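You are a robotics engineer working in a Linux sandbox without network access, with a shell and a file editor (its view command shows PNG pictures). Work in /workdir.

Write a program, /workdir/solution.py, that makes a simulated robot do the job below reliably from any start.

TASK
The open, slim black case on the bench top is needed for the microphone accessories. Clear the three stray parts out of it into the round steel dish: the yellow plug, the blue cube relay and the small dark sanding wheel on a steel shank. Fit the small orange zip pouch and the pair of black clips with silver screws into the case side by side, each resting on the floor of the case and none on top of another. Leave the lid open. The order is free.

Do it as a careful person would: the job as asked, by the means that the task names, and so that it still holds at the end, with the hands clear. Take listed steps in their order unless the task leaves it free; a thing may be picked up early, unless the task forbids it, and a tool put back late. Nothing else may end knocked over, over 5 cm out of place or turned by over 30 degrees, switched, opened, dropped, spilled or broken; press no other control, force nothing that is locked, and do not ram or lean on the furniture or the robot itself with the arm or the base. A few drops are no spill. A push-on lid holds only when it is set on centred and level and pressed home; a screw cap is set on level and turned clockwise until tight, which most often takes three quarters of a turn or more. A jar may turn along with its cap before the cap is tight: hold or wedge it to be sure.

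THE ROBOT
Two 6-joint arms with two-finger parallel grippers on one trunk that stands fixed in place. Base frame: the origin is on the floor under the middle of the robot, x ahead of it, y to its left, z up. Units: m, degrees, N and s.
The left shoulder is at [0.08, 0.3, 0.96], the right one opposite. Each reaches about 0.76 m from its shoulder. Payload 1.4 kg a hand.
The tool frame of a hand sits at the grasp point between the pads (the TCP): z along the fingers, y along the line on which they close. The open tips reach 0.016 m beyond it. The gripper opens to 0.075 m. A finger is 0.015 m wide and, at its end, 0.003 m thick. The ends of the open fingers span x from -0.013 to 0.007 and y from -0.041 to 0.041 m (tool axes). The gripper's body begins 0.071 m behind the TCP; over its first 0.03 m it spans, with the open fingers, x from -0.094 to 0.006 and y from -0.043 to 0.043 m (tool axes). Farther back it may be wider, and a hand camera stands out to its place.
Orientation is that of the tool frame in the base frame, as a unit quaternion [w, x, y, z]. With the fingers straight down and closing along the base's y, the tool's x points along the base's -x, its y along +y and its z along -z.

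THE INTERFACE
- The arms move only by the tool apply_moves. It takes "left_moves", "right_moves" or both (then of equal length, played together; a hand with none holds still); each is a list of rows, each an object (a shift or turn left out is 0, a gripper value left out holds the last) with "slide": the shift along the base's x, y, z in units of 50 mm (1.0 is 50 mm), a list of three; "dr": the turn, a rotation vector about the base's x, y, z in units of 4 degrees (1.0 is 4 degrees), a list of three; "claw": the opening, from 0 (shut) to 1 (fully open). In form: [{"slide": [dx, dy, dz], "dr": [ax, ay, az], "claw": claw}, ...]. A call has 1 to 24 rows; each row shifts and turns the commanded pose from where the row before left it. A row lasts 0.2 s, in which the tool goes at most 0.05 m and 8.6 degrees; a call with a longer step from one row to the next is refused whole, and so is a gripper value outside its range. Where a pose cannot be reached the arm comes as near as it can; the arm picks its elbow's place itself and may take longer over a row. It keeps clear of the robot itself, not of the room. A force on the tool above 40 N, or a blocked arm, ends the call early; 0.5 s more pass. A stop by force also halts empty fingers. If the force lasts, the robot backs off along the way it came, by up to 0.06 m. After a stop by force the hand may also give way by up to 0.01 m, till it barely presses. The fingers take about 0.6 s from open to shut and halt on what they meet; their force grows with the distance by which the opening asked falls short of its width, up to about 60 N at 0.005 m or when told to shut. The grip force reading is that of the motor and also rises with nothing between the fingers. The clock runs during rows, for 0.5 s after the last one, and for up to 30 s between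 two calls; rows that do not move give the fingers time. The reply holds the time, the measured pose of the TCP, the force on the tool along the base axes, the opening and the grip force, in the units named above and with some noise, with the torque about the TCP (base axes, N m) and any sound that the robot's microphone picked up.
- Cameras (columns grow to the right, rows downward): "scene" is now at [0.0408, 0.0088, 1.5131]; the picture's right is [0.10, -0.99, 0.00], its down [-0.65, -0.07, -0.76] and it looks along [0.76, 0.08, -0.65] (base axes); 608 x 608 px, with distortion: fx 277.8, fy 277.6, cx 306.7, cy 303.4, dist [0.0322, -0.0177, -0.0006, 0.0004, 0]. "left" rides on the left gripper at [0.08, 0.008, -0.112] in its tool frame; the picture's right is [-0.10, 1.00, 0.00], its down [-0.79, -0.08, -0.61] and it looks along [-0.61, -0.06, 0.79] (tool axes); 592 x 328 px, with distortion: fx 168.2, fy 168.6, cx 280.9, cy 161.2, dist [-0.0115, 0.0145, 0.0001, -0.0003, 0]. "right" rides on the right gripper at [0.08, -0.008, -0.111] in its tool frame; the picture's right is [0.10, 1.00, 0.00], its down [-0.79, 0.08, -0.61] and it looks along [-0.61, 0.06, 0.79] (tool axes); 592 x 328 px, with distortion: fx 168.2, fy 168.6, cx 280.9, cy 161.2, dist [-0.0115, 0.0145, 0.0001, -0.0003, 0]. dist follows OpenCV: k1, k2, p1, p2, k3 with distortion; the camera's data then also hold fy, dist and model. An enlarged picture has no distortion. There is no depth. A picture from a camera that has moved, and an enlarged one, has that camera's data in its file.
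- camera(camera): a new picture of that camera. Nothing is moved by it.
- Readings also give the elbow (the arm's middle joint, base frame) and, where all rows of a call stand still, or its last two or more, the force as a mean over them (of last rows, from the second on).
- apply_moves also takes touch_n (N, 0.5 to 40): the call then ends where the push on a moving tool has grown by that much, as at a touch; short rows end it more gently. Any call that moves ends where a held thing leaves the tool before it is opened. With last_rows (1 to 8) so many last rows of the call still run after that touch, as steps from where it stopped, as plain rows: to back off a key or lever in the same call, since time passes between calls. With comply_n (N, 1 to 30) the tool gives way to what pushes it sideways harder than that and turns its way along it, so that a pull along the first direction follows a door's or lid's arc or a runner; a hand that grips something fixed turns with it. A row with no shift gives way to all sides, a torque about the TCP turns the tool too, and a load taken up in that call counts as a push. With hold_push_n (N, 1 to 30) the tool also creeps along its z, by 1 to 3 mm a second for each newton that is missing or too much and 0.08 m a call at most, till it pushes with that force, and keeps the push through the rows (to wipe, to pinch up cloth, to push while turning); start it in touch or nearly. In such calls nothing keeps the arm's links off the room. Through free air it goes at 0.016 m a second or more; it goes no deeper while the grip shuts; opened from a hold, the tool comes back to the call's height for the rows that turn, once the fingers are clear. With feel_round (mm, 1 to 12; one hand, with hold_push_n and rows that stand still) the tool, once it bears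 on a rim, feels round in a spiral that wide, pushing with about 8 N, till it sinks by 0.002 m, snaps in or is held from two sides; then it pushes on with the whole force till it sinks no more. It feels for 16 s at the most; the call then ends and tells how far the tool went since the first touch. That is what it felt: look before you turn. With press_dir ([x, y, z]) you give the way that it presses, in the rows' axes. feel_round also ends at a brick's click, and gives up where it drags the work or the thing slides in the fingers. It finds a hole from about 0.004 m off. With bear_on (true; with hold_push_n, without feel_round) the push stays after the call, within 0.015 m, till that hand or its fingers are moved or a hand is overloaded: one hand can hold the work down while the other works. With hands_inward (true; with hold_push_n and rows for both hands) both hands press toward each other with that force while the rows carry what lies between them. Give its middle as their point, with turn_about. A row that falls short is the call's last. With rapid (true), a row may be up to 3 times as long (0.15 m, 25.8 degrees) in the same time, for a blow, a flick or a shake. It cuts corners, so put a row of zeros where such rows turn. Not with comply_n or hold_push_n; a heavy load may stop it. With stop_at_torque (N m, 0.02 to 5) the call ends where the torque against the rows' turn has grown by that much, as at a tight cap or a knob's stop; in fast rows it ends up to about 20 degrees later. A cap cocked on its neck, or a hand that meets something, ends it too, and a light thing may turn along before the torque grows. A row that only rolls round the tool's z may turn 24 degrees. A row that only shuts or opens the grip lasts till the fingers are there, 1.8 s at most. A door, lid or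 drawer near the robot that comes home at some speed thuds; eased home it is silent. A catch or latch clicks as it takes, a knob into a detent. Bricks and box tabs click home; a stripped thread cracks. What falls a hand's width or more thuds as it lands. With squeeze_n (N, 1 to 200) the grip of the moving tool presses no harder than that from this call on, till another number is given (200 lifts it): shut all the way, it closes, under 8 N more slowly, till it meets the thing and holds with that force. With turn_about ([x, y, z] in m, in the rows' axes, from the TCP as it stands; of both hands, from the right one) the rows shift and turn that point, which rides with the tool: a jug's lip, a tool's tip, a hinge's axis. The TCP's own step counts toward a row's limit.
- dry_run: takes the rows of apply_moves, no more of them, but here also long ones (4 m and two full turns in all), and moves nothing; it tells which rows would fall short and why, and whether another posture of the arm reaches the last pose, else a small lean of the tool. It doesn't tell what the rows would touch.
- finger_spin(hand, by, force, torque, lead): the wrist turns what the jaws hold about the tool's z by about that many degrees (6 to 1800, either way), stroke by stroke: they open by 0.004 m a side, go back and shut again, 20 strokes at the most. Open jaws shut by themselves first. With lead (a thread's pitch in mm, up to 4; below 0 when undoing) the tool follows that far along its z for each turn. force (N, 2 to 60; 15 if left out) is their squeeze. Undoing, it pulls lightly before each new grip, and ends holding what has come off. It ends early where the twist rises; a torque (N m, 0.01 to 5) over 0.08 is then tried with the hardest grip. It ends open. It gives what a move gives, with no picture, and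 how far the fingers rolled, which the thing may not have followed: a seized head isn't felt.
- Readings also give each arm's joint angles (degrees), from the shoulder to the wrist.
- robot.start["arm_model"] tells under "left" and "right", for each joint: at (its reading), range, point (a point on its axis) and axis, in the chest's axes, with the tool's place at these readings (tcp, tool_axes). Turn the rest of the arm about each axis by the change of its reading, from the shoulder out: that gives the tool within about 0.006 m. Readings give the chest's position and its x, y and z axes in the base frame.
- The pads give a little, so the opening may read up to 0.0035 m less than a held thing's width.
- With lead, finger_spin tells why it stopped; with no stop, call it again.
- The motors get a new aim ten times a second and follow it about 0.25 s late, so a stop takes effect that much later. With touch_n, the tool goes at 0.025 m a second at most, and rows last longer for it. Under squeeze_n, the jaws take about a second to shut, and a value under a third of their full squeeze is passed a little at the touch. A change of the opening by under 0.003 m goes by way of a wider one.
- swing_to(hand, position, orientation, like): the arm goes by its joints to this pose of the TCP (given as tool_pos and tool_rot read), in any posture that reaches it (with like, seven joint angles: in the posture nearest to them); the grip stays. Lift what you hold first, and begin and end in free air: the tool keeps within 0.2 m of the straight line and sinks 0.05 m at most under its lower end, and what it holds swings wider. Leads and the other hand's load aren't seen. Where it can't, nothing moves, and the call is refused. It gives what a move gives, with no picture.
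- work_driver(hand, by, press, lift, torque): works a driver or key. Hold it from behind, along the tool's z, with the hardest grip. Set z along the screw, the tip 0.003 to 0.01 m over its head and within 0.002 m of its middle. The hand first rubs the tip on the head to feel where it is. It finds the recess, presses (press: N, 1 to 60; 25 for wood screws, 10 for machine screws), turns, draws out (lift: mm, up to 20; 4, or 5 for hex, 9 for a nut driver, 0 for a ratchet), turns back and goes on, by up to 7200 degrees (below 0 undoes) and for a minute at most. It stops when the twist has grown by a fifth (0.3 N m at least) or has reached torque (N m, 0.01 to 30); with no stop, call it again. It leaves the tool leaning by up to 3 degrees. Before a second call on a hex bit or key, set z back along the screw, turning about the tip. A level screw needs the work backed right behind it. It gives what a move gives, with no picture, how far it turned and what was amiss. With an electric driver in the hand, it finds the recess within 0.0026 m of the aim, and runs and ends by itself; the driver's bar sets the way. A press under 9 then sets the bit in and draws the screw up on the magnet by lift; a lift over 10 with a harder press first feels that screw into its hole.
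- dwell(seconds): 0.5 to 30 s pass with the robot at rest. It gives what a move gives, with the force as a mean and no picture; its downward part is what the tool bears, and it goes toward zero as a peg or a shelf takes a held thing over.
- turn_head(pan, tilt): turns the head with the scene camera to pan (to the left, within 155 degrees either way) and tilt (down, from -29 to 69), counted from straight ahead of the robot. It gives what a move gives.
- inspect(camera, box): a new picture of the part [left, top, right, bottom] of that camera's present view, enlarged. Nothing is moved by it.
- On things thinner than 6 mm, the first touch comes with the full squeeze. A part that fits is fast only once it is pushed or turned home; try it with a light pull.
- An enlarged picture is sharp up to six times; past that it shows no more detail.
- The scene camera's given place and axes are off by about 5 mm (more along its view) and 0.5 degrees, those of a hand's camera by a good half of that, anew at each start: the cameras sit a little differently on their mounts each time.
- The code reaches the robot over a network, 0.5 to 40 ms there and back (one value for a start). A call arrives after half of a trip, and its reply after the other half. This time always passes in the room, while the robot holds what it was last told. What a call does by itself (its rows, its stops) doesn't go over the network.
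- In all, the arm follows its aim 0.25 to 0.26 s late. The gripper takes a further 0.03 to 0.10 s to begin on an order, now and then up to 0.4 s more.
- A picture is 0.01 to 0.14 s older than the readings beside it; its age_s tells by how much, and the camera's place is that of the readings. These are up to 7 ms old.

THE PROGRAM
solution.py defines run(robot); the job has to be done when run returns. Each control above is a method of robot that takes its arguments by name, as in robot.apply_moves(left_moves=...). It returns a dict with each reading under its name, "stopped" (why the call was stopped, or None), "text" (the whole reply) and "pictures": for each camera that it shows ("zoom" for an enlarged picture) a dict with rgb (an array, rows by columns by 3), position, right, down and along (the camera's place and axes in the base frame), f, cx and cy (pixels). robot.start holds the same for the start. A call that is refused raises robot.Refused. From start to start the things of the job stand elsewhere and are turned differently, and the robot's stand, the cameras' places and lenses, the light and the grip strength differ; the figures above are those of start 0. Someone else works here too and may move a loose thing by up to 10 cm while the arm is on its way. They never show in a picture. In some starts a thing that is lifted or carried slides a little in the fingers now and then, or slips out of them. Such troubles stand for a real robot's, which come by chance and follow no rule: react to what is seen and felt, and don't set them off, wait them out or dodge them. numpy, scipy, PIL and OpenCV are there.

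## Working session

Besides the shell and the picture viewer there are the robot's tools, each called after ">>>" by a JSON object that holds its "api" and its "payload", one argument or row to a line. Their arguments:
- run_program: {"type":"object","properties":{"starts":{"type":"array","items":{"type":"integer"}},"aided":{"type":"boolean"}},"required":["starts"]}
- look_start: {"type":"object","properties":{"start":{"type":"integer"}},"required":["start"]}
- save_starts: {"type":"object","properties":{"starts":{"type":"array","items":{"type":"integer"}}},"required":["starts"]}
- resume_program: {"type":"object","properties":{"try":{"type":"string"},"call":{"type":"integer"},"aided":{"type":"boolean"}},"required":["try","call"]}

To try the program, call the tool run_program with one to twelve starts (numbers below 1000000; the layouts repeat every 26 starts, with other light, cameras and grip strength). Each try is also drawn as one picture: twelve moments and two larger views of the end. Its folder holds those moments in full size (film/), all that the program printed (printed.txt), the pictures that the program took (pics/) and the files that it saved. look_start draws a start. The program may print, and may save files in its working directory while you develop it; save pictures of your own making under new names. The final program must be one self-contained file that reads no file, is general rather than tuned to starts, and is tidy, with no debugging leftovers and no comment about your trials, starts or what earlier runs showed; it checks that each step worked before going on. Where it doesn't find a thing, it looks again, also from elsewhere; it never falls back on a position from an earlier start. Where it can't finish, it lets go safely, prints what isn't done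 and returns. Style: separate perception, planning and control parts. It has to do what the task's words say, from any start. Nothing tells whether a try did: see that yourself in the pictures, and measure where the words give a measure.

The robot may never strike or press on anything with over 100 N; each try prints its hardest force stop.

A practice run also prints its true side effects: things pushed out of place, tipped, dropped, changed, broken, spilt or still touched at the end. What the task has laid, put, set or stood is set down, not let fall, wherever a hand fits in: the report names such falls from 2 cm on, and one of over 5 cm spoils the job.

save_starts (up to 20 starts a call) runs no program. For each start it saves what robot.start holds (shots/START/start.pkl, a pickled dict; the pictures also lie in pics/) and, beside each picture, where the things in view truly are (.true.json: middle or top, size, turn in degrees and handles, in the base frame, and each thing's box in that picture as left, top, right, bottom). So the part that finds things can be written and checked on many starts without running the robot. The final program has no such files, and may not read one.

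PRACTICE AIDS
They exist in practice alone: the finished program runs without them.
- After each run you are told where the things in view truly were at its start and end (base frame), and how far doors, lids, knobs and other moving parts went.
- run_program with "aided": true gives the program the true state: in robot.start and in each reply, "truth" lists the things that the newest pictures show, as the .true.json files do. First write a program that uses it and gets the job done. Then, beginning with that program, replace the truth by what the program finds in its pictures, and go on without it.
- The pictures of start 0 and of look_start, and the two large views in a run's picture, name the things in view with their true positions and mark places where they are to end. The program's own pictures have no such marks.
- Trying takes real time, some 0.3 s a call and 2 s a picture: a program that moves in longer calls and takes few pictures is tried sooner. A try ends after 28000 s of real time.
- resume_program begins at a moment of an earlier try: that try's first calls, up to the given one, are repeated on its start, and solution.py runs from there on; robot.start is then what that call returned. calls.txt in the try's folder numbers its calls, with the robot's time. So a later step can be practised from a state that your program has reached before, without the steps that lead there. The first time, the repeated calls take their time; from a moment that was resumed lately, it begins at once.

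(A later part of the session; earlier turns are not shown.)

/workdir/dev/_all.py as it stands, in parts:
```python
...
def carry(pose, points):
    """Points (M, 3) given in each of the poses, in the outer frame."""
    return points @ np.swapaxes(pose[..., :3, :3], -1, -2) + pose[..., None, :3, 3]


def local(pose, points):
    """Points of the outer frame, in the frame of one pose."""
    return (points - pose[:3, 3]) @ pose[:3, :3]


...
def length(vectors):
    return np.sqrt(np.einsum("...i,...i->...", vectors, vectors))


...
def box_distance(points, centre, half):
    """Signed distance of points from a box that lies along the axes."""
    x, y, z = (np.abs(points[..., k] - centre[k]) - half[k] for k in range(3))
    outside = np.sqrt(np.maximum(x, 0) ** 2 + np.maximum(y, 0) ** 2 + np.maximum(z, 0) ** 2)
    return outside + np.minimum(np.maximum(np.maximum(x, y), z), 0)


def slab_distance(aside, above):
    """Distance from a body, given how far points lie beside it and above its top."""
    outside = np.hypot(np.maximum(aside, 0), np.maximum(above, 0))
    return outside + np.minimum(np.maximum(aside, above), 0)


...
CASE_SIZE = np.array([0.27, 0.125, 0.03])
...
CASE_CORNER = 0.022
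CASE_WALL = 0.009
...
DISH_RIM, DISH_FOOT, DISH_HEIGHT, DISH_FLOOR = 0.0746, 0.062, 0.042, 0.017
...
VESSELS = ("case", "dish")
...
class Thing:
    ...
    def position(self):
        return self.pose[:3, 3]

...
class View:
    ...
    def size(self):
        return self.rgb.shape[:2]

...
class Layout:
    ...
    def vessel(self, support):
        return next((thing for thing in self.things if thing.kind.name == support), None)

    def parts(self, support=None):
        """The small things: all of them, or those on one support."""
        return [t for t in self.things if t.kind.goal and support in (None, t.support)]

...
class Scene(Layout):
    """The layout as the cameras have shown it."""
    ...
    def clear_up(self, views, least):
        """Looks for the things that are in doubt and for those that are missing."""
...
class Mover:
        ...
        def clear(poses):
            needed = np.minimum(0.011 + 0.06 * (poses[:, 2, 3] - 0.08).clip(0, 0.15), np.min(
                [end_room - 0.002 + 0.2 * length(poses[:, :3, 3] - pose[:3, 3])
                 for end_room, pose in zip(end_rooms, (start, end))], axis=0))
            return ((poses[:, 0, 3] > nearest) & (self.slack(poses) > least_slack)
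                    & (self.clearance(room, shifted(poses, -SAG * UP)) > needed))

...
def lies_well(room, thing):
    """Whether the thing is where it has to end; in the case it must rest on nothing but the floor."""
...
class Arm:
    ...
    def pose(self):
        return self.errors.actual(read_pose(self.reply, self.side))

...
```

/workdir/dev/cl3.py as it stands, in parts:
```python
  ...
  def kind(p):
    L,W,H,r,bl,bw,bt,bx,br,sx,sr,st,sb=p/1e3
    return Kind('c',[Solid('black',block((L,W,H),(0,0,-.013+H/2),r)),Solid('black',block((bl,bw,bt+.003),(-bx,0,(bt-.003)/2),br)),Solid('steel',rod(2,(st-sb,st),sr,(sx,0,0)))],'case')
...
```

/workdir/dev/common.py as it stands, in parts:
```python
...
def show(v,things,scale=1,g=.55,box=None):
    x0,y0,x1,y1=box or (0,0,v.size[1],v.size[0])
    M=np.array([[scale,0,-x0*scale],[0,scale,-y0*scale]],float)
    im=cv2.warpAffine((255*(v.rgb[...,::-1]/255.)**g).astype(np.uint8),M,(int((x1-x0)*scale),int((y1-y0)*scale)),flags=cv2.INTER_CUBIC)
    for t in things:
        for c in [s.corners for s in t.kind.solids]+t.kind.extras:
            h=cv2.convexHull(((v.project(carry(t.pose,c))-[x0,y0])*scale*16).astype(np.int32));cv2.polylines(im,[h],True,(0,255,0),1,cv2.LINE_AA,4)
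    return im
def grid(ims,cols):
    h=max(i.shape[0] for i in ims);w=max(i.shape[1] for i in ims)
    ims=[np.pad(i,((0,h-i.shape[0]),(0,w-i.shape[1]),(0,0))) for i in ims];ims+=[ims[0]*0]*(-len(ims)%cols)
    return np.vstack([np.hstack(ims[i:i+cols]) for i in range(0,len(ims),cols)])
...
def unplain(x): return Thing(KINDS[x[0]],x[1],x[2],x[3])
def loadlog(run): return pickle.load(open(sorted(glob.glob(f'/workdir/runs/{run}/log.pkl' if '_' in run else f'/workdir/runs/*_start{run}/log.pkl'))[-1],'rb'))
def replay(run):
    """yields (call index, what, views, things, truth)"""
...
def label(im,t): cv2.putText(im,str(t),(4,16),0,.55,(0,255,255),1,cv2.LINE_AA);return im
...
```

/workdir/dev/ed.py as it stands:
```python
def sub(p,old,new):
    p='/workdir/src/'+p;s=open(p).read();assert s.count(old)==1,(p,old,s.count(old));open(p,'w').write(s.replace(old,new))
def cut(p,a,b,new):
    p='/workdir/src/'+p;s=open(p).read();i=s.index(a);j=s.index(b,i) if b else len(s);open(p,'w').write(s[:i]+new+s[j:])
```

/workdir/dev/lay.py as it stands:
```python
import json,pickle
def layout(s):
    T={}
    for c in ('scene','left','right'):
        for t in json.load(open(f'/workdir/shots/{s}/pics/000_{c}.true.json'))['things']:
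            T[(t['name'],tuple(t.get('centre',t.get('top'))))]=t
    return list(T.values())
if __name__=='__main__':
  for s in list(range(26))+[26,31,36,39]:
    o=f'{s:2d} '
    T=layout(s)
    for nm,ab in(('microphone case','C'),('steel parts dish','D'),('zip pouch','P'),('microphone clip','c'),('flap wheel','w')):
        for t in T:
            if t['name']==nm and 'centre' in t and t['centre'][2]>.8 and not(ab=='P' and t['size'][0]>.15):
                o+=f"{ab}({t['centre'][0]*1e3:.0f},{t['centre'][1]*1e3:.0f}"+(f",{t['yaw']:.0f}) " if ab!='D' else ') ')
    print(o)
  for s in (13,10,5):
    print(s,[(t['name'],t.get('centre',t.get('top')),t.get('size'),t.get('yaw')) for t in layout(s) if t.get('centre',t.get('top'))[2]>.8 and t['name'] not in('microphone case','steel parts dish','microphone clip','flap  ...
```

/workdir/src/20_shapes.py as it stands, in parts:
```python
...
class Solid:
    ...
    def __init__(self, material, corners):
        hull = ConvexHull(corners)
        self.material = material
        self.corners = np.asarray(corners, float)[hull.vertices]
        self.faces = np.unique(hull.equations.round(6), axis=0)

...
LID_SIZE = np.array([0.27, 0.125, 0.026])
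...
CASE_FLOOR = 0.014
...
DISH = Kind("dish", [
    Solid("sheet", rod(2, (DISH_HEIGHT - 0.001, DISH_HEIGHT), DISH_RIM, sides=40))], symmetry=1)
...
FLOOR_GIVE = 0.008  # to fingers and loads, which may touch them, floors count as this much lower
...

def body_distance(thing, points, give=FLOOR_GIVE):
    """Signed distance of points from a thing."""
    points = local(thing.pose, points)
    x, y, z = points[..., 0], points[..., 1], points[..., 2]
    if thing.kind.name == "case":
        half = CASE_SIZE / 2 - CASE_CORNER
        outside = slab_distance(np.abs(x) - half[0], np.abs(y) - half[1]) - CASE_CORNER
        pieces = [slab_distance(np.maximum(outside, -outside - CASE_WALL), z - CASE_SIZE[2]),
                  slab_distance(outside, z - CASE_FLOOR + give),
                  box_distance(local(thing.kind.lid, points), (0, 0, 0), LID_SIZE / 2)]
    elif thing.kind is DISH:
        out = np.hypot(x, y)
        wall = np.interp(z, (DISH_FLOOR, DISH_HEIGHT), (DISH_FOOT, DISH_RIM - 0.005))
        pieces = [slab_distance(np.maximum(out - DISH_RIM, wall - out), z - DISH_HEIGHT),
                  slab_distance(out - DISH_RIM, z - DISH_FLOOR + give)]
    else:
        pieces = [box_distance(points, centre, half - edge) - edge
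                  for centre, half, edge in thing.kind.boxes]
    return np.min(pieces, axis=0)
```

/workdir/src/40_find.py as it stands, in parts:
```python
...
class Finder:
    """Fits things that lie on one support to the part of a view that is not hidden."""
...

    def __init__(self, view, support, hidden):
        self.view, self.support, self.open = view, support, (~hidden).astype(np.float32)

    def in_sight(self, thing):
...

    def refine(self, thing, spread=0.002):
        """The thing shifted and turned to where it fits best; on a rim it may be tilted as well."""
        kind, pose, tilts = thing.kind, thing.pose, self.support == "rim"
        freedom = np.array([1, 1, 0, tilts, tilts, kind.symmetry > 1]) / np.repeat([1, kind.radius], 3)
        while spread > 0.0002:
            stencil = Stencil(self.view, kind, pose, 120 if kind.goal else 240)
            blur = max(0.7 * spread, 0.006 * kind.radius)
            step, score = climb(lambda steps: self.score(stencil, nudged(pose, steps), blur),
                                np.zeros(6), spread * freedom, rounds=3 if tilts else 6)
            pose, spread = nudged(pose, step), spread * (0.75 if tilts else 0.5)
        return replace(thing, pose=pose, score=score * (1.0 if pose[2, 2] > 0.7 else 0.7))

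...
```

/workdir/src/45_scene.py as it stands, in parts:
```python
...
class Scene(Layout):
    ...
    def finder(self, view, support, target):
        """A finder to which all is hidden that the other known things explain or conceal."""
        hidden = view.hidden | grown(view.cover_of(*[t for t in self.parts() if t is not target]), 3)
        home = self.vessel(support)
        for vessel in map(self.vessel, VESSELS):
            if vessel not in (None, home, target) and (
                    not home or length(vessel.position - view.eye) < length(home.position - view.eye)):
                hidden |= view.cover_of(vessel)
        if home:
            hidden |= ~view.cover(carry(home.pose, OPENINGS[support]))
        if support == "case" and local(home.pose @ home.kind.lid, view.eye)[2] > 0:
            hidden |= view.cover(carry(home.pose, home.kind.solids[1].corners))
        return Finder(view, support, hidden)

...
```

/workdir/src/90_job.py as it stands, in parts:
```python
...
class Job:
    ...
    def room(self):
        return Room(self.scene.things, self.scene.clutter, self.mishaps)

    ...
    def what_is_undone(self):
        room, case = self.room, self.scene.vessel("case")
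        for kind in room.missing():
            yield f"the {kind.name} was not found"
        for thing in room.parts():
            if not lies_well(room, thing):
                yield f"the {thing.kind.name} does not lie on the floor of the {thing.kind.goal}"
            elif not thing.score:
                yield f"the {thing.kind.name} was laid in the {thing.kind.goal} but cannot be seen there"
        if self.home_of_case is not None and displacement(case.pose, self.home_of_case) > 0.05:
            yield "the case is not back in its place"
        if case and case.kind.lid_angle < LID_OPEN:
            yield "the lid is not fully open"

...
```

```bash
cd /workdir && cat src/80_control.py dev/hook.py dev/common.py dev/chk.py dev/lost.py dev/drop.py dev/mix.py build.py; ls runs | tail -40
```

```text
# ======================================================================================
# Control
# ======================================================================================

ROWS_A_CALL = 24
ROW_UNITS = np.repeat([0.05, np.radians(4.0)], 3)
STILL = {"slide": [0.0] * 3, "dr": [0.0] * 3}


class Setback(Exception):
    """A step has not worked; the job goes on with a new look at the bench."""


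class Head:
    """The scene camera, which looks at the bench from one fixed pose."""

    def __init__(self, robot):
        self.robot = robot
        robot.turn_head(pan=3, tilt=48)
        self.lens = View(robot.start["pictures"]["scene"])
        self.lift = 0.0  # so much higher over the bench does it stand than it is said to

    def look(self, arms=()):
        """An enlarged view of the bench, in which these arms count as hiding what they cover."""
        tiles = []
        for left in (-0.66, -0.07):
            box = np.array([[left, -0.34], [left + 0.6, 0.26]]) * self.lens.focal + self.lens.centre
            reply = self.robot.inspect(camera="scene", box=box.ravel().astype(int).tolist())
            tiles.append(View(reply["pictures"]["zoom"]))
        view = tiles[0]
        view.join(tiles[1])
        view.pose = shifted(view.pose, self.lift * UP)
        view.hidden = ((view.on_level(view.all_rays)[..., 0] < BENCH_EDGE)
                       | view.cover(*[piece for arm in arms for piece in arm.bulk()]))
        keep("head", np.packbits(view.hidden))  #dev
        return view


class Arm:
    """One arm with its gripper and camera. It is told true poses and makes up for its errors."""

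    def __init__(self, robot, side):
        self.robot, self.side, self.reply = robot, side, robot.start
        self.command = read_pose(robot.start, side)
        self.given_mount = inverse(self.command) @ View(robot.start["pictures"][side]).pose
        self.mount = self.given_mount
        self.errors = ArmErrors(side)
        self.squeezing = False
        self.mirror = np.array([1, 1, 1, 1, 1, 1] if side == "left" else [-1, 1, 1, 1, -1, -1])

    @property
    def pose(self):
        return self.errors.actual(read_pose(self.reply, self.side))

    @property
    def aim(self):
        return self.errors.actual(self.command)

    @property
    def opening(self):
        return self.reply[self.side + "_opening"]

    @property
    def mover(self):
        return Mover(self.side, self.errors.stand(), self.opening)

    def posture(self, joints):
        """The pose at these angles of the left arm, or at their mirror image for the right."""
        return self.mover.poses(self.mirror * np.array(joints, float))

    def play(self, rows, **options):
        """Runs rows and keeps track of the commanded pose, from which the next rows will count."""
        try:
            self.reply = self.robot.apply_moves(**{self.side + "_moves": rows}, **options)
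        except self.robot.Refused as refusal:
            raise Setback(f"a move of the {self.side} arm was refused") from refusal
        read = read_pose(self.reply, self.side)
        short = re.search(r"out of reach.*?row (\d+).*short by ([\d.]+) m and ([\d.]+) deg",
                          self.reply["text"])
        done, metres, degrees = map(float, short.groups()) if short else (len(rows), 0.0, 0.0)
        for row in rows[:int(done)]:
            self.command = nudged(self.command, ROW_UNITS * (row["slide"] + row["dr"]))
        lag = step_between(self.command, read).reshape(2, 3)
        lost = np.minimum([metres, np.radians(degrees)] / (length(lag) + 1e-9), 1.0)
        if short or self.reply["stopped"] or (length(lag) > [0.02, 0.08]).any(): note("STOP", length(lag) * [1e3, 57], self.reply["stopped"], short and short.group(0)[-60:])  #dev
        self.command = nudged(self.command, (lost[:, None] * lag).ravel())
        if self.reply["stopped"]:
            self.command = read
        if self.reply["stopped"] or done < len(rows) or metres > 0.01:
            raise Setback(f"the {self.side} arm stopped short")

    def check_command(self):
        """At rest in free air the arm is near its command; if not, the count has gone astray."""
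        read = read_pose(self.reply, self.side)
        if (length(step_between(self.command, read).reshape(2, 3)) > [0.009, np.radians(2.0)]).any():
            note("RESYNC", step_between(self.command, read) * np.repeat([1e3, 57], 3))  #dev
            self.command = read

    def send(self, commands):
        """Runs through these poses, which are given as the arm would read them."""
        rows = []
        for before, command in itertools.pairwise([self.command, *commands]):
            slide, spin = (step_between(before, command) / ROW_UNITS).reshape(2, 3)
            count = int(max(length(slide) / 0.95, length(spin) / 2.1)) + 1
            rows += [{"slide": (slide / count).tolist(), "dr": (spin / count).tolist()}] * count
        for first in range(0, len(rows), ROWS_A_CALL):
            self.play(rows[first:first + ROWS_A_CALL])

    def follow(self, way, stride=2):
        self.send([self.errors.reading(pose) for pose in way[::-stride][::-1]])

    def move_straight(self, pose, pace=0.008):
        self.follow(line_between(self.pose, pose, pace)[1:], stride=1)

    def settle(self, pose, aside=0.0012, height=0.0015):
        """Shifts the command until the soft arm is this near to the pose, or bears on something.
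        Returns how far from the pose it has come to rest."""
        aim = self.errors.reading(pose)
        for _ in range(5):
            miss = pose[:3, 3] - self.pose[:3, 3]
            off_level = np.abs(miss[2] - 0.0005) > height
            bent = length(step_between(self.command, read_pose(self.reply, self.side))[3:])
            if bent > np.radians(1.7) or (length(miss[:2]) < aside and not off_level):
                break
            lead = self.command[:3, 3] - aim[:3, 3] + miss * [0.9, 0.9, 0.6 * off_level]
            self.send([shifted(aim, np.clip(lead, [-0.008, -0.008, -0.011], [0.008, 0.008, 0.013]))])
        note("   settle", _, "miss", (pose - self.pose)[:3, 3] * 1e3, "lead", (self.command - aim)[:3, 3] * 1e3, "bent", np.degrees(bent).round(1), "elbow", arm_joints(self.side, aim)[2].round())  #dev
        return length(pose[:3, 3] - self.pose[:3, 3])

    def drag(self, way):
        """Follows a way slowly, overshoots by as much as the load holds the arm back, and eases off."""
        self.follow(np.concatenate([line_between(*pair, 0.006)[1:]
                                    for pair in itertools.pairwise(way)]), stride=1)
        aim, lead = self.command, np.zeros(3)
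        for _ in range(3):
            miss = (way[-1] - self.pose)[:3, 3] * [1, 1, 0]
            if length(miss) < 0.004:
                break
            lead = np.clip(lead + 0.8 * miss, -0.025, 0.025)
            self.send(line_between(self.command, shifted(aim, lead), 0.004))
        self.send([shifted(aim, (self.pose - way[-1])[:3, 3] * [1, 1, 0])])

    def open_to(self, width):
        self.play([dict(STILL, claw=float(min(width / FULL_OPENING, 1.0)))])
        self.squeezing = False

    def shut(self, squeeze):
        self.squeezing = True
        for _ in range(2):
            with suppress(Setback):
                return self.play([dict(STILL, claw=0.0)], squeeze_n=squeeze)

    def holds(self, width):
        note("   opening", round(self.opening * 1e3, 1), "of", width * 1e3, self.reply[self.side + "_grasp_force"])  #dev
        return max(width - 0.011, 0.003) < self.opening < width + 0.006

    def measure_mount(self):
        """By what step the camera sits off its given pose, as one look at the fingers tells."""
        x, y = View(self.robot.start["pictures"][self.side]).centre.astype(int).tolist()
        reply = self.robot.inspect(camera=self.side, box=[x - 70, y - 50, x + 70, y + 28])
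        view = View(reply["pictures"]["zoom"])
        view.pose = self.given_mount
        return find_fingers([view], self.opening)

    def look(self, pattern, load=()):
        """A view from the hand at its true pose. Each look teaches the arm more of its errors."""
        view = View(self.robot.camera(camera=self.side)["pictures"][self.side])
        read = view.pose @ inverse(self.given_mount)
        reach = 34 if len(self.errors.postures) < 3 else 12
        fix = pattern.locate(view, self.errors.actual(read), self.mount, reach)
        note("   fix", None if fix is None else (step_between(self.errors.actual(read), fix[0])[:3] * 1e3, np.sqrt(np.diag(fix[1]))[:3] * 1e3))  #dev
        if fix:
            self.errors.learn(read, *fix)
        tool = self.errors.actual(read)
        view.pose = tool @ self.mount
        view.hidden = grown(view.cover(*[carry(tool, piece)
                                         for piece in [*hand_pieces(self.opening), *load]]), 3)
        keep("hand", view.pose, np.packbits(view.hidden))  #dev
        return view

    def look_closer(self, view, points):
        """An enlarged view of the part of a view that shows these points."""
        pixels = view.project(points)
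        box = np.clip([pixels.min(axis=0) - 35, pixels.max(axis=0) + 35], 0, view.size[::-1])
        reply = self.robot.inspect(camera=self.side, box=box.ravel().astype(int).tolist())
        closer = View(reply["pictures"]["zoom"])
        closer.pose = view.pose
        closer.hidden = view.sample(~view.hidden, carry(view.pose, closer.all_rays)) < 0.99
        keep("hand", closer.pose, np.packbits(closer.hidden))  #dev
        return closer

    def bulk(self):
        """Convex pieces that hold the whole arm, with room to spare."""
        mover, cube = self.mover, combinations(*[(-1, 1)] * 3)
        joints = carry(mover.stand, arm_chain(self.side, mover.joints(self.pose))[1])
        hand = [*hand_pieces(self.opening), block((0.22, 0.07, 0.07), (0.012, 0, -0.122))]
        return [(points[:, None] + spare * cube).reshape(-1, 3) for points, spare in
                [(joints[k:k + 2], 0.055) for k in range(4)]
                + [(carry(self.pose, piece), 0.012) for piece in hand]]




# ---- development hooks
import pickle, time, traceback
PREV = []; LOG = []; LINES = []; T0 = [0.0]; TRUTH = [None]
np.set_printoptions(suppress=True, precision=1, linewidth=250)
def note(*a): LINES.append(f"[{sum(e[0] != 'keep' for e in LOG) - 1}] " + " ".join(str(x) for x in a).replace("array", "").replace("np.float64", "").replace("np.float32", ""))
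def plain(x): return (x.kind.name, x.pose.copy(), x.support, x.score) if isinstance(x, Thing) else x
def keep(*a): LOG.append(("keep", [plain(x) for x in a], None))
def desc(t):
    f = lambda P: f"b{np.degrees(np.arcsin(P[2,1])):.0f} t{np.degrees(np.arccos(min(1,-P[2,2]))):.0f}"
    return f"{t.thing.kind.name[-5:]}>{t.laid.support}({t.laid.position[0]*1e3:.0f},{t.laid.position[1]*1e3:.0f}) {t.side[0]} {t.grip.stop.cost:.1f}+{t.release.cost:.1f} [{f(t.grip.stop.pose)} w{t.grip.hold.width*1e3:.0f}|{f(t.release.pose)}]"
def report(scene):
    keep("scene", *scene.things)
    now = [f"{t.kind.name[-5:].strip()}:{t.support[0]}({t.position[0]*1e3:.0f},{t.position[1]*1e3:.0f},{heading(t.pose):.0f}{'' if t.pose[2,2] > .9 else 'U'}){t.score:.2f}" for t in scene.things]
    new = [x for x in now if x not in PREV] + ["MISSING " + k.name for k in scene.missing()]; PREV[:] = now
    if new: note("SCENE", *new)
class Logged:
    def __init__(s, r): s._r = r; s.start = r.start; s.Refused = r.Refused; LOG.append(("start", {}, r.start))
    def __getattr__(s, n):
        def f(**k):
            r = getattr(s._r, n)(**k); LOG.append((n, k, r))
            for key in r:
                if "sound" in key or "hear" in key: note("   SOUND", key, r[key])
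            return r
        return f
_run = run
def run(robot):
    LOG.clear(); LINES.clear(); t = time.process_time(); w = time.time()
    import signal
    def late(*a): raise TimeoutError("watchdog")
    with suppress(Exception): signal.signal(signal.SIGVTALRM, late); signal.setitimer(signal.ITIMER_VIRTUAL, 1200)
    try: _run(Logged(robot))
    except Exception: note(traceback.format_exc()); print("CRASH", traceback.format_exc()[-600:])
    finally:
        note("cpu", round(time.process_time() - t), "wall", round(time.time() - w), "MB", __import__("resource").getrusage(0).ru_maxrss >> 10)
        open("notes.txt", "w").write("\n".join(LINES) + "\n"); pickle.dump(LOG, open("log.pkl", "wb"))
def _setback(self, *a): Exception.__init__(self, *a); note("SETBACK", *a)
Setback.__init__ = _setback
import glob,pickle,sys,time,os
_src=''.join(open(f).read() for f in sorted(glob.glob('/workdir/src/*.py')))+open('/workdir/dev/hook.py').read()
open('/workdir/dev/_all.py','w').write(_src)
exec(compile(_src,'/workdir/dev/_all.py','exec'))
np.set_printoptions(suppress=True,linewidth=220,precision=2)
NAMES={'flap wheel':WHEEL,'steel parts dish':DISH,'relay':RELAY,'power connector':PLUG,'zip pouch':POUCH,'microphone case':CASE,'microphone clip':CLIP}
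def truth_things(tr):
    o=[]
    for t in tr:
        k=NAMES.get(t['name'])
        if k is None or 'centre' not in t or t['centre'][2]<0.8 or (k is POUCH and t['size'][0]>0.15): continue
        p=np.array(t['centre'])-BENCH_ORIGIN
        if k in(CASE,DISH): p[2]=0
        o.append(Thing(k,make_pose(p,turn('z',t['yaw']))))
    return o
def load5(s):
    L=pickle.load(open(f'/workdir/runs/005_start{s}/log.pkl','rb'))
    Zs=[r for n,k,r in L if n=='inspect' and k['camera']=='scene']
    v=View(Zs[0]['pictures']['zoom']);v.join(View(Zs[1]['pictures']['zoom']))
    tr=L[0][2]['truth']
    return L,v,truth_things(tr)
S5=[3,5,10,11,12,13,15,20,21,22,24,25]
def show(v,things,scale=1,g=.55,box=None):
    x0,y0,x1,y1=box or (0,0,v.size[1],v.size[0])
    M=np.array([[scale,0,-x0*scale],[0,scale,-y0*scale]],float)
    im=cv2.warpAffine((255*(v.rgb[...,::-1]/255.)**g).astype(np.uint8),M,(int((x1-x0)*scale),int((y1-y0)*scale)),flags=cv2.INTER_CUBIC)
    for t in things:
        for c in [s.corners for s in t.kind.solids]+t.kind.extras:
            h=cv2.convexHull(((v.project(carry(t.pose,c))-[x0,y0])*scale*16).astype(np.int32));cv2.polylines(im,[h],True,(0,255,0),1,cv2.LINE_AA,4)
    return im
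def grid(ims,cols):
    h=max(i.shape[0] for i in ims);w=max(i.shape[1] for i in ims)
    ims=[np.pad(i,((0,h-i.shape[0]),(0,w-i.shape[1]),(0,0))) for i in ims];ims+=[ims[0]*0]*(-len(ims)%cols)
    return np.vstack([np.hstack(ims[i:i+cols]) for i in range(0,len(ims),cols)])
sys.path.insert(0,'/workdir/dev')
from lay import layout
class FakeClutter:
    def __init__(s,dy): s.dy=dy
    def known(s,P): return np.ones(P.shape[:-1],bool) if s.c is None else local(s.c,P)[...,1]<.128
    def distance(s,P):
        Q=P;P=P*[1,1,0]-[0,s.dy,0]
        return slab_distance(np.minimum(np.minimum(box_distance(P,(.718,.56,0),(.132,.195,1)),box_distance(P,(.86,-.115,0),(.11,.135,1))),box_distance(P,(.565,.56,0),(.021,.1,1))),Q[...,2]-np.interp(Q[...,0],*Clutter.HEIGHTS))
def ideal(s):
    Lo=layout(s%26);T=truth_things(Lo);S=Scene()
    c=[t for t in T if t.kind is CASE][0];S.things=[c,[t for t in T if t.kind is DISH][0]]
    S.things+=[Thing(k,c.pose@make_pose((x,-.025,.014+z)),'case') for k,x,z in((RELAY,.01,.013),(WHEEL,.077,.011),(PLUG,-.045,.007))]+sorted([t for t in T if t.kind in(POUCH,CLIP)],key=lambda t:t.kind is CLIP)
    S.clutter=FakeClutter([t['centre'][1] for t in Lo if t['name']=='borescope case right catch'][0]-.488);S.clutter.c=c.pose.copy() if abs(heading(c.pose))<45 else None;return S

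KINDS={k.name:k for k in NAMES.values()}|{'black case':CASE,'steel dish':DISH}
def unplain(x): return Thing(KINDS[x[0]],x[1],x[2],x[3])
def loadlog(run): return pickle.load(open(sorted(glob.glob(f'/workdir/runs/{run}/log.pkl' if '_' in run else f'/workdir/runs/*_start{run}/log.pkl'))[-1],'rb'))
def replay(run):
    """yields (call index, what, views, things, truth)"""
    L=loadlog(run);i=-1;zs=[];scene=[];vs=[];truth=None
    for n,k,r in L:
        if n!='keep':
            i+=1
            if n=='inspect' and k['camera']=='scene': zs.append(r['pictures']['zoom'])
            elif n=='inspect': pic=r['pictures']['zoom']
            elif n=='camera': pic=r['pictures'][k['camera']]
        elif k[0] in('head','hand'):
            if k[0]=='head': v=View(zs[-2]);v.join(View(zs[-1]))
            else: v=View(pic);v.pose=k[1]
            v.hidden=np.unpackbits(k[-1])[:v.size[0]*v.size[1]].reshape(v.size)>0;vs=vs[-1:]+[v];yield i,k[0],vs,scene
        elif k[0]=='scene': scene=[unplain(x) for x in k[1:]];yield i,'scene',vs,scene
        elif k[0]=='check':
            sc=[unplain(x) for x in k[2:]]
            for t in sc: t.target=k[1] is not None and np.allclose(t.pose,k[1][1])
            yield i,'check',vs,sc
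def label(im,t): cv2.putText(im,str(t),(4,16),0,.55,(0,255,255),1,cv2.LINE_AA);return im
def real(s):
    """first head view of run 005 with ideal strays"""
    L,v,T=load5(s);v.hidden=v.on_level(v.all_rays)[...,0]<BENCH_EDGE
    _,v.pose,_,_,th,P=pickle.load(open(f'/workdir/dev/sc/sc{s}.pkl','rb'));S=Scene([unplain(x) for x in th]);c=S.things[0]
    S.clutter.learn(v,S.things)
    if S.missing(): S.things+=[Thing(k,c.pose@make_pose((x,-.025,.014+z)),'case') for k,x,z in((RELAY,.01,.013),(WHEEL,.077,.011),(PLUG,-.045,.007))]
    return S
EYE=np.array([.05,0,.67])
from common import *
ims=[]
for a in sys.argv[1:]:
    run,calls=a.split(':');calls=list(map(int,calls.split(',')))
    D={}
    for i,w,vs,sc in replay(run):
        if i in calls:
            D[i]=[]
            for v in (vs if w=='check' else vs[-1:]):
                v.rgb=v.rgb.copy();v.rgb[v.hidden&~grown(v.hidden,-1)]=(255,0,255)
                D[i].append(label(show(v,sc,.9,box=(30,80,1000,500)) if v.size[1]>1000 else show(v,sc,min(873/v.size[1],378/v.size[0])),f'{run} {i}'))
    ims+=sum(D.values(),[])
cv2.imwrite('/workdir/v/a.png',grid(ims,2))
from common import *
def load_lost(key):
    D=pickle.load(open(f'/workdir/dev/sc/lost_{key}.pkl','rb'))
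    def head(z):
        v=View(z[0]);v.join(View(z[1]));v.pose=shifted(v.pose,D['lift']*UP);v.hidden=v.on_level(v.all_rays)[...,0]<BENCH_EDGE;return v
    hs=[]
    for w,pic,P,h in D['hands']:
        v=View(pic);v.pose=P;v.hidden=np.unpackbits(h)[:v.size[0]*v.size[1]].reshape(v.size)>0;hs.append(v)
    D['view'],D['pview'],D['wide'],D['close']=head(D['head']),head(D['prev']),hs[::2],hs[1::2];return D
HARD='013_start16_37 013_start22_182 013_start22_207 013_start22_284 013_start22_316 013_start3_178 013_start3_345 018_start12_37 018_start12_189 018_start12_495 018_start12_590 018_start16_274 018_start22_158 018_start22_225 018_start22_290 018_start3_122 018_start3_176 013_start16_219'.split()
if __name__=='__main__':
    ims=[]
    for key in HARD:
        D=load_lost(key);v=D['view'];ch=v.changes_since(D['pview']);v.rgb=v.rgb.copy();v.rgb[grown(ch,1)&~ch]=(255,0,255)
        c=v.project(np.array([.59,.14,.02]))
        ims.append(label(show(v,[],.8,box=(c[0]-330,c[1]-110,c[0]+330,c[1]+130)),key+D['name']))
    cv2.imwrite('/workdir/v/b.png',grid(ims,3))

_lay = Job.lay_down; DROPPED = {}
def _drop(self, arm, plan):
    key = plan.thing.kind.name
    if plan.laid.support == "bench" or DROPPED.get(key, 0) >= (2 if plan.thing.kind is CLIP else 1): return _lay(self, arm, plan)
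    DROPPED[key] = DROPPED.get(key, 0) + 1
    way = replace(arm.mover, load=plan.load).way(self.room, arm.aim, plan.release.above_full)
    if way is None: return _lay(self, arm, plan)
    mid = (way @ plan.grip.in_hand)[:, :3, 3] * [1, 1, 0] + [0, 0, 0.029]
    ok = np.flatnonzero(self.room.sideways_distance(mid) < 0.5 * plan.thing.kind.radius)
    k = np.random.default_rng().choice(ok) if len(ok) else len(way) - 1
    arm.follow(way[:k + 1]); arm.open_to(0.07); note("DROP", key, mid[k] * 1e3)
    arm.move_straight(arm.mover.drawn_back(arm.pose, 0.03, 0.0))
    plan.release = Stop(arm.pose, 0.07, 0.0, arm.pose, arm.pose)
Job.lay_down = _drop

import os
_where = os.getcwd() + " " + str(globals().get("__file__"))
_run0 = _run
def _run(robot):
    dish = [t["centre"] for t in robot.start["truth"] if t["name"] == "steel parts dish"][0]
    case = [t for t in robot.start["truth"] if t["name"] == "microphone case"][-1]
    note("WHERE", _where, dish)
    if case["yaw"] > 45: Job.lay_down = _lay
    if abs(dish[0] - 0.563) < 0.002 and abs(dish[1] + 0.063) < 0.002:
        Job.lay_down = _lay; _search = Scene.search; count = [0]
        def search(self, view, kind, *a, **k):
            if kind is DISH and view.eye[2] > 0.5 and count[0] < 3:
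                count[0] += 1; return Thing(kind, make_pose())
            fit = _search(self, view, kind, *a, **k)
            if kind is DISH: note("DISH", view.eye, fit.position * 1e3, fit.score)
            return fit
        Scene.search = search
    _run0(robot)
import glob,sys
s=''.join(open(f).read() for f in sorted(glob.glob('/workdir/src/*.py')))
if 'final' in sys.argv: s=''.join(l for l in s.splitlines(True) if not l.rstrip().endswith('#dev'))
else: s+=open('/workdir/dev/hook.py').read()+''.join(open(f).read() for f in sys.argv[1:])
compile(s,'solution.py','exec');open('/workdir/solution.py','w').write(s);print(len(s.splitlines()),'lines')
010_start1
010_start2
010_start4
010_start6
010_start8
010_start9
011_start13
011_start15
011_start5
011_start7
012_start31
012_start35
012_start36
012_start41
012_start50
013_start16
013_start22
013_start3
014_start3
015_start3
016_start52
016_start59
016_start62
016_start70
016_start72
016_start75
016_start77
017_start1041
017_start1042
017_start1051
017_start1054
017_start1057
017_start1059
017_start1061
018_start1059
018_start12
018_start16
018_start22
018_start3
018_start36
```

```bash
cd /workdir && cat dev/ed.py n.sh dev/par.sh; ls runs; cat > dev/pen1.py <<'EOF'
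from common import *
def beyond(vessel, pts):
    p=local(vessel.pose,pts);x,y,z=p.T
    if vessel.kind.name=='case':
        half=CASE_SIZE/2-CASE_CORNER
        return (slab_distance(np.abs(x)-half[0],np.abs(y)-half[1])-CASE_CORNER+CASE_WALL).max()
    return (np.hypot(x,y)-np.interp(z,(DISH_FLOOR,DISH_HEIGHT),(DISH_FOOT,DISH_RIM-.005))).max()
for run in sys.argv[1:]:
    try: L=loadlog(run)
    except Exception as e: print(run,'no log');continue
    seen={};i=-1
    for n,k,r in L:
        if n!='keep': i+=1;continue
        if k[0]=='scene':
            try: S=Scene([unplain(x) for x in k[1:]])
            except Exception: continue
            for t in S.parts():
                if t.support in VESSELS and t.score and S.vessel(t.support):
                    key=(t.kind.name,tuple(t.position.round(4)))
                    if key not in seen: seen[key]=(i,t.kind.name[-5:],t.support,round(beyond(S.vessel(t.support),carry(t.pose,t.kind.corners))*1e3),round(float(t.score),2))
    print(run,len(seen),[v for v in seen.values() if v[3]>0],flush=True)
    del L
EOF
cd dev && timeout 550 python3 pen1.py $(ls ../runs | grep -E '^01[0-68]_')
```

```text
def sub(p,old,new):
    p='/workdir/src/'+p;s=open(p).read();assert s.count(old)==1,(p,old,s.count(old));open(p,'w').write(s.replace(old,new))
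def cut(p,a,b,new):
    p='/workdir/src/'+p;s=open(p).read();i=s.index(a);j=s.index(b,i) if b else len(s);open(p,'w').write(s[:i]+new+s[j:])
#!/bin/bash
# n.sh RUN [pattern]
grep -v "settle\|fix\|opening\|clear\|SCENE MISSING\|nearer" /workdir/runs/$1/notes.txt | grep "${2:-.}" | sed 's/MISSING [a-z]* /?/g' | cut -c1-${3:-200}
#!/bin/bash
# par.sh script args... : one process per arg, two at a time
export OMP_NUM_THREADS=1 OPENBLAS_NUM_THREADS=1; s=$1; shift; cd /workdir/dev
printf "%s\n" "$@" | xargs -P2 -n1 timeout 560 python3 $s
003_start0
004_start0
004_start26
005_start10
005_start11
005_start12
005_start13
005_start15
005_start20
005_start21
005_start22
005_start24
005_start25
005_start3
005_start5
006_start0
006_start3
007_start12
007_start22
007_start3
008_start12
008_start22
008_start3
009_start13
009_start5
010_start1
010_start2
010_start4
010_start6
010_start8
010_start9
011_start13
011_start15
011_start5
011_start7
012_start31
012_start35
012_start36
012_start41
012_start50
013_start16
013_start22
013_start3
014_start3
015_start3
016_start52
016_start59
016_start62
016_start70
016_start72
016_start75
016_start77
017_start1041
017_start1042
017_start1051
017_start1054
017_start1057
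017_start1059
017_start1061
018_start1059
018_start12
018_start16
018_start22
018_start3
018_start36
010_start1 10 []
010_start2 13 []
010_start4 11 []
010_start6 15 []
010_start8 12 []
010_start9 35 [(170, 'wheel', 'case', 2, 0.56), (201, 'wheel', 'case', 2, 0.55), (253, 'wheel', 'case', 2, 0.6), (349, 'wheel', 'case', 2, 0.6), (409, 'wheel', 'case', 2, 0.58), (438, 'wheel', 'case', 2, 0.6), (583, 'wheel', 'case', 1, 0.58), (614, 'wheel', 'case', 2, 0.57), (641, 'wheel', 'case', 2, 0.58), (699, 'wheel', 'case', 2, 0.58)]
011_start13 22 []
011_start15 26 [(158, 'wheel', 'case', 1, 0.41), (189, 'wheel', 'case', 1, 0.41)]
011_start5 0 []
011_start7 15 []
012_start31 13 []
012_start35 11 []
012_start36 5 [(249, 'pouch', 'case', 3, 0.35), (249, 'relay', 'case', 7, 0.46)]
012_start41 14 []
012_start50 16 []
013_start16 16 [(108, ' plug', 'dish', 1, 0.54)]
013_start22 44 [(46, 'relay', 'case', 2, 0.46), (212, 'pouch', 'case', 12, 0.45), (232, 'pouch', 'case', 12, 0.46), (260, 'pouch', 'case', 2, 0.63), (301, ' clip', 'case', 14, 0.26), (321, 'pouch', 'case', 2, 0.63), (400, 'pouch', 'case', 2, 0.65), (410, ' clip', 'case', 2, 0.33), (451, 'pouch', 'case', 2, 0.74), (465, ' clip', 'case', 2, 0.17), (485, 'pouch', 'case', 2, 0.66), (485, ' clip', 'case', 3, 0.36), (529, ' clip', 'case', 5, 0.38), (550, ' clip', 'case', 1, 0.27), (562, ' clip', 'case', 4, 0.32)]
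013_start3 17 [(98, 'wheel', 'case', 8, 0.27), (525, 'wheel', 'dish', 6, 0.38)]
014_start3 0 []
015_start3 no log
016_start52 11 []
016_start59 10 []
016_start62 13 []
016_start70 11 []
016_start72 13 [(259, 'wheel', 'dish', 1, 0.47)]
016_start75 10 []
016_start77 15 []
018_start1059 13 []
018_start12 10 []
018_start16 56 [(279, ' clip', 'case', 3, 0.4), (299, ' clip', 'case', 3, 0.39), (327, ' clip', 'case', 5, 0.37), (348, ' clip', 'case', 5, 0.38), (373, ' clip', 'case', 5, 0.37), (387, ' clip', 'case', 5, 0.37), (408, ' clip', 'case', 4, 0.35), (421, ' clip', 'case', 4, 0.35), (440, ' clip', 'case', 4, 0.34), (453, ' clip', 'case', 4, 0.35), (473, ' clip', 'case', 4, 0.34), (496, ' clip', 'case', 4, 0.34), (515, ' clip', 'case', 3, 0.33), (548, ' clip', 'case', 4, 0.36), (561, ' clip', 'case', 4, 0.35), (579, ' clip', 'case', 6, 0.34)]
018_start22 44 [(333, ' clip', 'case', 13, 0.26), (471, ' clip', 'case', 2, 0.21), (484, ' clip', 'case', 5, 0.28), (495, ' clip', 'case', 5, 0.29), (536, ' clip', 'case', 1, 0.26), (554, ' clip', 'case', 2, 0.26), (592, ' clip', 'case', 1, 0.4)]
018_start3 15 []
018_start36 24 [(402, ' clip', 'case', 16, 0.34), (453, ' clip', 'case', 11, 0.37)]
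```

```bash
cd /workdir && cp -r src src_a && cat > dev/e.py <<'EOF'
from ed import *
cut('20_shapes.py','def body_distance(',"    else:\n        pieces = [box_distance(points, centre, half - edge)",'''def past_the_wall(kind, points):
    """How far points in the frame of a vessel lie outward of the inner face of its wall."""
    x, y, z = np.moveaxis(points, -1, 0)
    if kind is DISH:
        return np.hypot(x, y) - np.interp(z, (DISH_FLOOR, DISH_HEIGHT), (DISH_FOOT, DISH_RIM - 0.005))
    half = CASE_SIZE / 2 - CASE_CORNER
    return slab_distance(np.abs(x) - half[0], np.abs(y) - half[1]) - CASE_CORNER + CASE_WALL


def body_distance(thing, points, give=FLOOR_GIVE):
    """Signed distance of points from a thing."""
    points = local(thing.pose, points)
    z = points[..., 2]
    if thing.kind.name == "case":
        past = past_the_wall(thing.kind, points)
        pieces = [slab_distance(np.maximum(past - CASE_WALL, -past), z - CASE_SIZE[2]),
                  slab_distance(past - CASE_WALL, z - CASE_FLOOR + give),
                  box_distance(local(thing.kind.lid, points), (0, 0, 0), LID_SIZE / 2)]
    elif thing.kind is DISH:
        past, outside = past_the_wall(DISH, points), length(points[..., :2]) - DISH_RIM
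        pieces = [slab_distance(np.maximum(outside, -past), z - DISH_HEIGHT),
                  slab_distance(outside, z - DISH_FLOOR + give)]
''')
sub('40_find.py','''    def __init__(self, view, support, hidden):
        self.view, self.support, self.open = view, support, (~hidden).astype(np.float32)
''','''    def __init__(self, view, support, hidden, vessel):
        self.view, self.support, self.open = view, support, (~hidden).astype(np.float32)
        self.vessel = vessel  # the case or the dish, if the support is the floor of one
''')
sub('40_find.py','''    def refine(self, thing, spread=0.002):''','''    def plausibility(self, kind, pose):
        """One for a thing that lies upright and free; less if it is upset or would go through a wall."""
        upright = 1.0 if pose[2, 2] > 0.7 else 0.7
        if not self.vessel:
            return upright
        past = past_the_wall(self.vessel.kind, local(self.vessel.pose, carry(pose, kind.corners)))
        return upright * np.interp(past.max(), (0.006, 0.011), (1.0, 0.5))

    def refine(self, thing, spread=0.002):''')
sub('40_find.py','score=score * (1.0 if pose[2, 2] > 0.7 else 0.7))','score=score * self.plausibility(kind, pose))')
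sub('45_scene.py','return Finder(view, support, hidden)','return Finder(view, support, hidden, home)')
sub('90_job.py','''        for thing in room.parts():
            if not lies_well(room, thing):
                yield f"the {thing.kind.name} does not lie on the floor of the {thing.kind.goal}"
            elif not thing.score:
                yield f"the {thing.kind.name} was laid in the {thing.kind.goal} but cannot be seen there"
''','''        for thing in room.parts():
            name, goal = thing.kind.name, thing.kind.goal
            if not lies_well(room, thing):
                yield f"the {name} does not lie on the floor of the {goal}"
            elif not thing.score:
                yield f"the {name} was laid in the {goal} but cannot be seen there"
''')
EOF
cd dev && python3 e.py && cd .. && grep -n "Finder(" src/*.py dev/*.py | grep -v _all; awk -F'[][]' '$2>=372 && $2<=470' runs/018_start36/notes.txt | grep -v "settle\|fix" | cut -c1-220
```

```text
src/45_scene.py:120:        return Finder(view, support, hidden, home)
dev/det1.py:10:    hid=np.zeros(v.size,bool);F=Finder(v,'bench',hid)
dev/det1.py:13:    d=Finder(v,'bench',hid).find(DISH,lattice((.46,.82),(-.4,.45),.005),.005);hid|=v.cover_of(d);o+=[c,d]
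dev/det1.py:15:        f=Finder(v,'bench',hid).find(k,lattice((.44,.75),(-.35,.5),.003),.003);o.append(f)
dev/det1.py:20:        f=Finder(v,'case',hid).find(k,carry(c.pose,lattice((-.115,.115),(-.045,.045),.003,.014)),.003);o.append(f);hid|=grown(v.cover_of(f),3)
dev/e.py:41:sub('45_scene.py','return Finder(view, support, hidden)','return Finder(view, support, hidden, home)')
[372]    clear black clip 0.55 0.55 case [-0.5 -3.2]
[372] SCENE clip:c(516,205,-87)0.55
[372] PLAN case>bench(613,210) l 1.9+3.3 [b10 t31 w26|b10 t31]
[384]    opening 21.1 of 26.0 31.2
[394]    clear case 0.49 0.49 bench [ 2.9 -2.4]
[394]    clear orange pouch None 0.12 bench [-64.7 272.2]
[394]    clear black clip None 0.09 bench [202.1 244.8]
[394]    clear black clip None 0.09 bench [209.6 201.8]
[394] SCENE case:b(608,202,97)0.49 pouch:c(614,137,90)0.00 clip:c(602,217,14)0.00 clip:c(594,260,-162)0.00
[396] LOOK 0.76 [649.5 261.9 177.9]
[398]    clear orange pouch None 0.0 bench [-613.8 -136.7]
[398]    clear black clip 0.29 0.32 case [23.1 14.3]
[398]    clear black clip 0.22 0.34 case [-32.2  -5.1]
[400] LOOK 0.98 [611.2 145.8 195.9]
[402]    clear orange pouch 0.85 0.86 case [-1.9  3.1]
[402] SCENE pouch:c(612,140,91)0.86 clip:c(602,214,41)0.29 clip:c(562,255,13)0.34
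[402]    nearer inf 25 [(5.1), (5.1), (5.2), (5.2)]
[402] PLAN case>bench(574,202) l 1.7+1.7 [b10 t31 w26|b10 t31]
[414]    opening 20.9 of 26.0 30.9
[424]    clear case 0.49 0.49 bench [0.  1.1]
[424]    clear orange pouch 0.64 0.64 case [4.6 1.7]
[424]    clear black clip 0.4 0.55 case [-3.3  1.3]
[424]    clear black clip 0.33 0.57 case [ 4.3 32.9]
[424] SCENE case:b(572,197,171)0.49 pouch:c(637,186,164)0.64 clip:c(556,196,88)0.55 clip:c(513,202,-89)0.57
[424] PLAN case>bench(613,210) l 1.9+3.3 [b10 t31 w26|b10 t31]
[435]    opening 21.1 of 26.0 31.0
[445]    clear case 0.54 0.54 bench [-1.  -0.6]
[445]    clear orange pouch None 0.11 bench [-62.2 273.4]
[445]    clear black clip None 0.11 dish [  18.3 -275.1]
[445]    clear black clip None 0.11 dish [  25.1 -318. ]
[445] SCENE case:b(604,202,97)0.54 pouch:c(611,135,90)0.00 clip:c(599,217,14)0.00 clip:c(592,260,-163)0.00
[447] LOOK 0.77 [661.4 278.4 203.9]
[449]    clear orange pouch None 0.05 bench [233.5  80. ]
[449]    clear black clip 0.45 0.46 case [0.1 2.5]
[449]    clear black clip 0.22 0.37 case [-27.   -8.6]
[451] LOOK 0.83 [566.7  34.6 199.6]
[453]    clear orange pouch 0.83 0.83 case [0.3 4.6]
[453] SCENE pouch:c(612,140,91)0.83 clip:c(599,219,17)0.46 clip:c(565,251,29)0.37
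[455] cpu 500 wall 1759 MB 640
```

```bash
cd /workdir/dev && cat > r36.py <<'EOF'
from common import *
ims=[]
for i,w,vs,sc in replay('018_start36'):
    if w=='hand' and i in(398,449,402,453):
        S=Scene([replace(t) for t in sc]);v=vs[-1]
        if i in (402,453): S=Sp
        LINES.clear();S.clear_up([v],Scene.SURE);print(i,v.size,*LINES,sep='\n');Sp=S
        ims.append(label(show(v,S.parts('case'),min(900/v.size[1],560/v.size[0])),i))
cv2.imwrite('/workdir/v/a.png',grid(ims,2))
EOF
timeout 500 python3 r36.py
```

```text
398
(328, 592)
[-1]    clear orange pouch None 0.0 bench [-613.78 -136.72]
[-1]    clear black clip 0.29 0.32 case [23.15 14.27]
[-1]    clear black clip 0.22 0.28 case [35.02 22.92]
402
(328, 592)
[-1]    clear orange pouch 0.85 0.86 case [-1.87  3.09]
449
(328, 592)
[-1]    clear orange pouch None 0.05 bench [233.52  79.95]
[-1]    clear black clip 0.45 0.46 case [0.14 2.54]
[-1]    clear black clip 0.22 0.36 case [-10.84 -15.9 ]
453
(328, 592)
[-1]    clear orange pouch 0.83 0.83 case [0.32 4.6 ]
```

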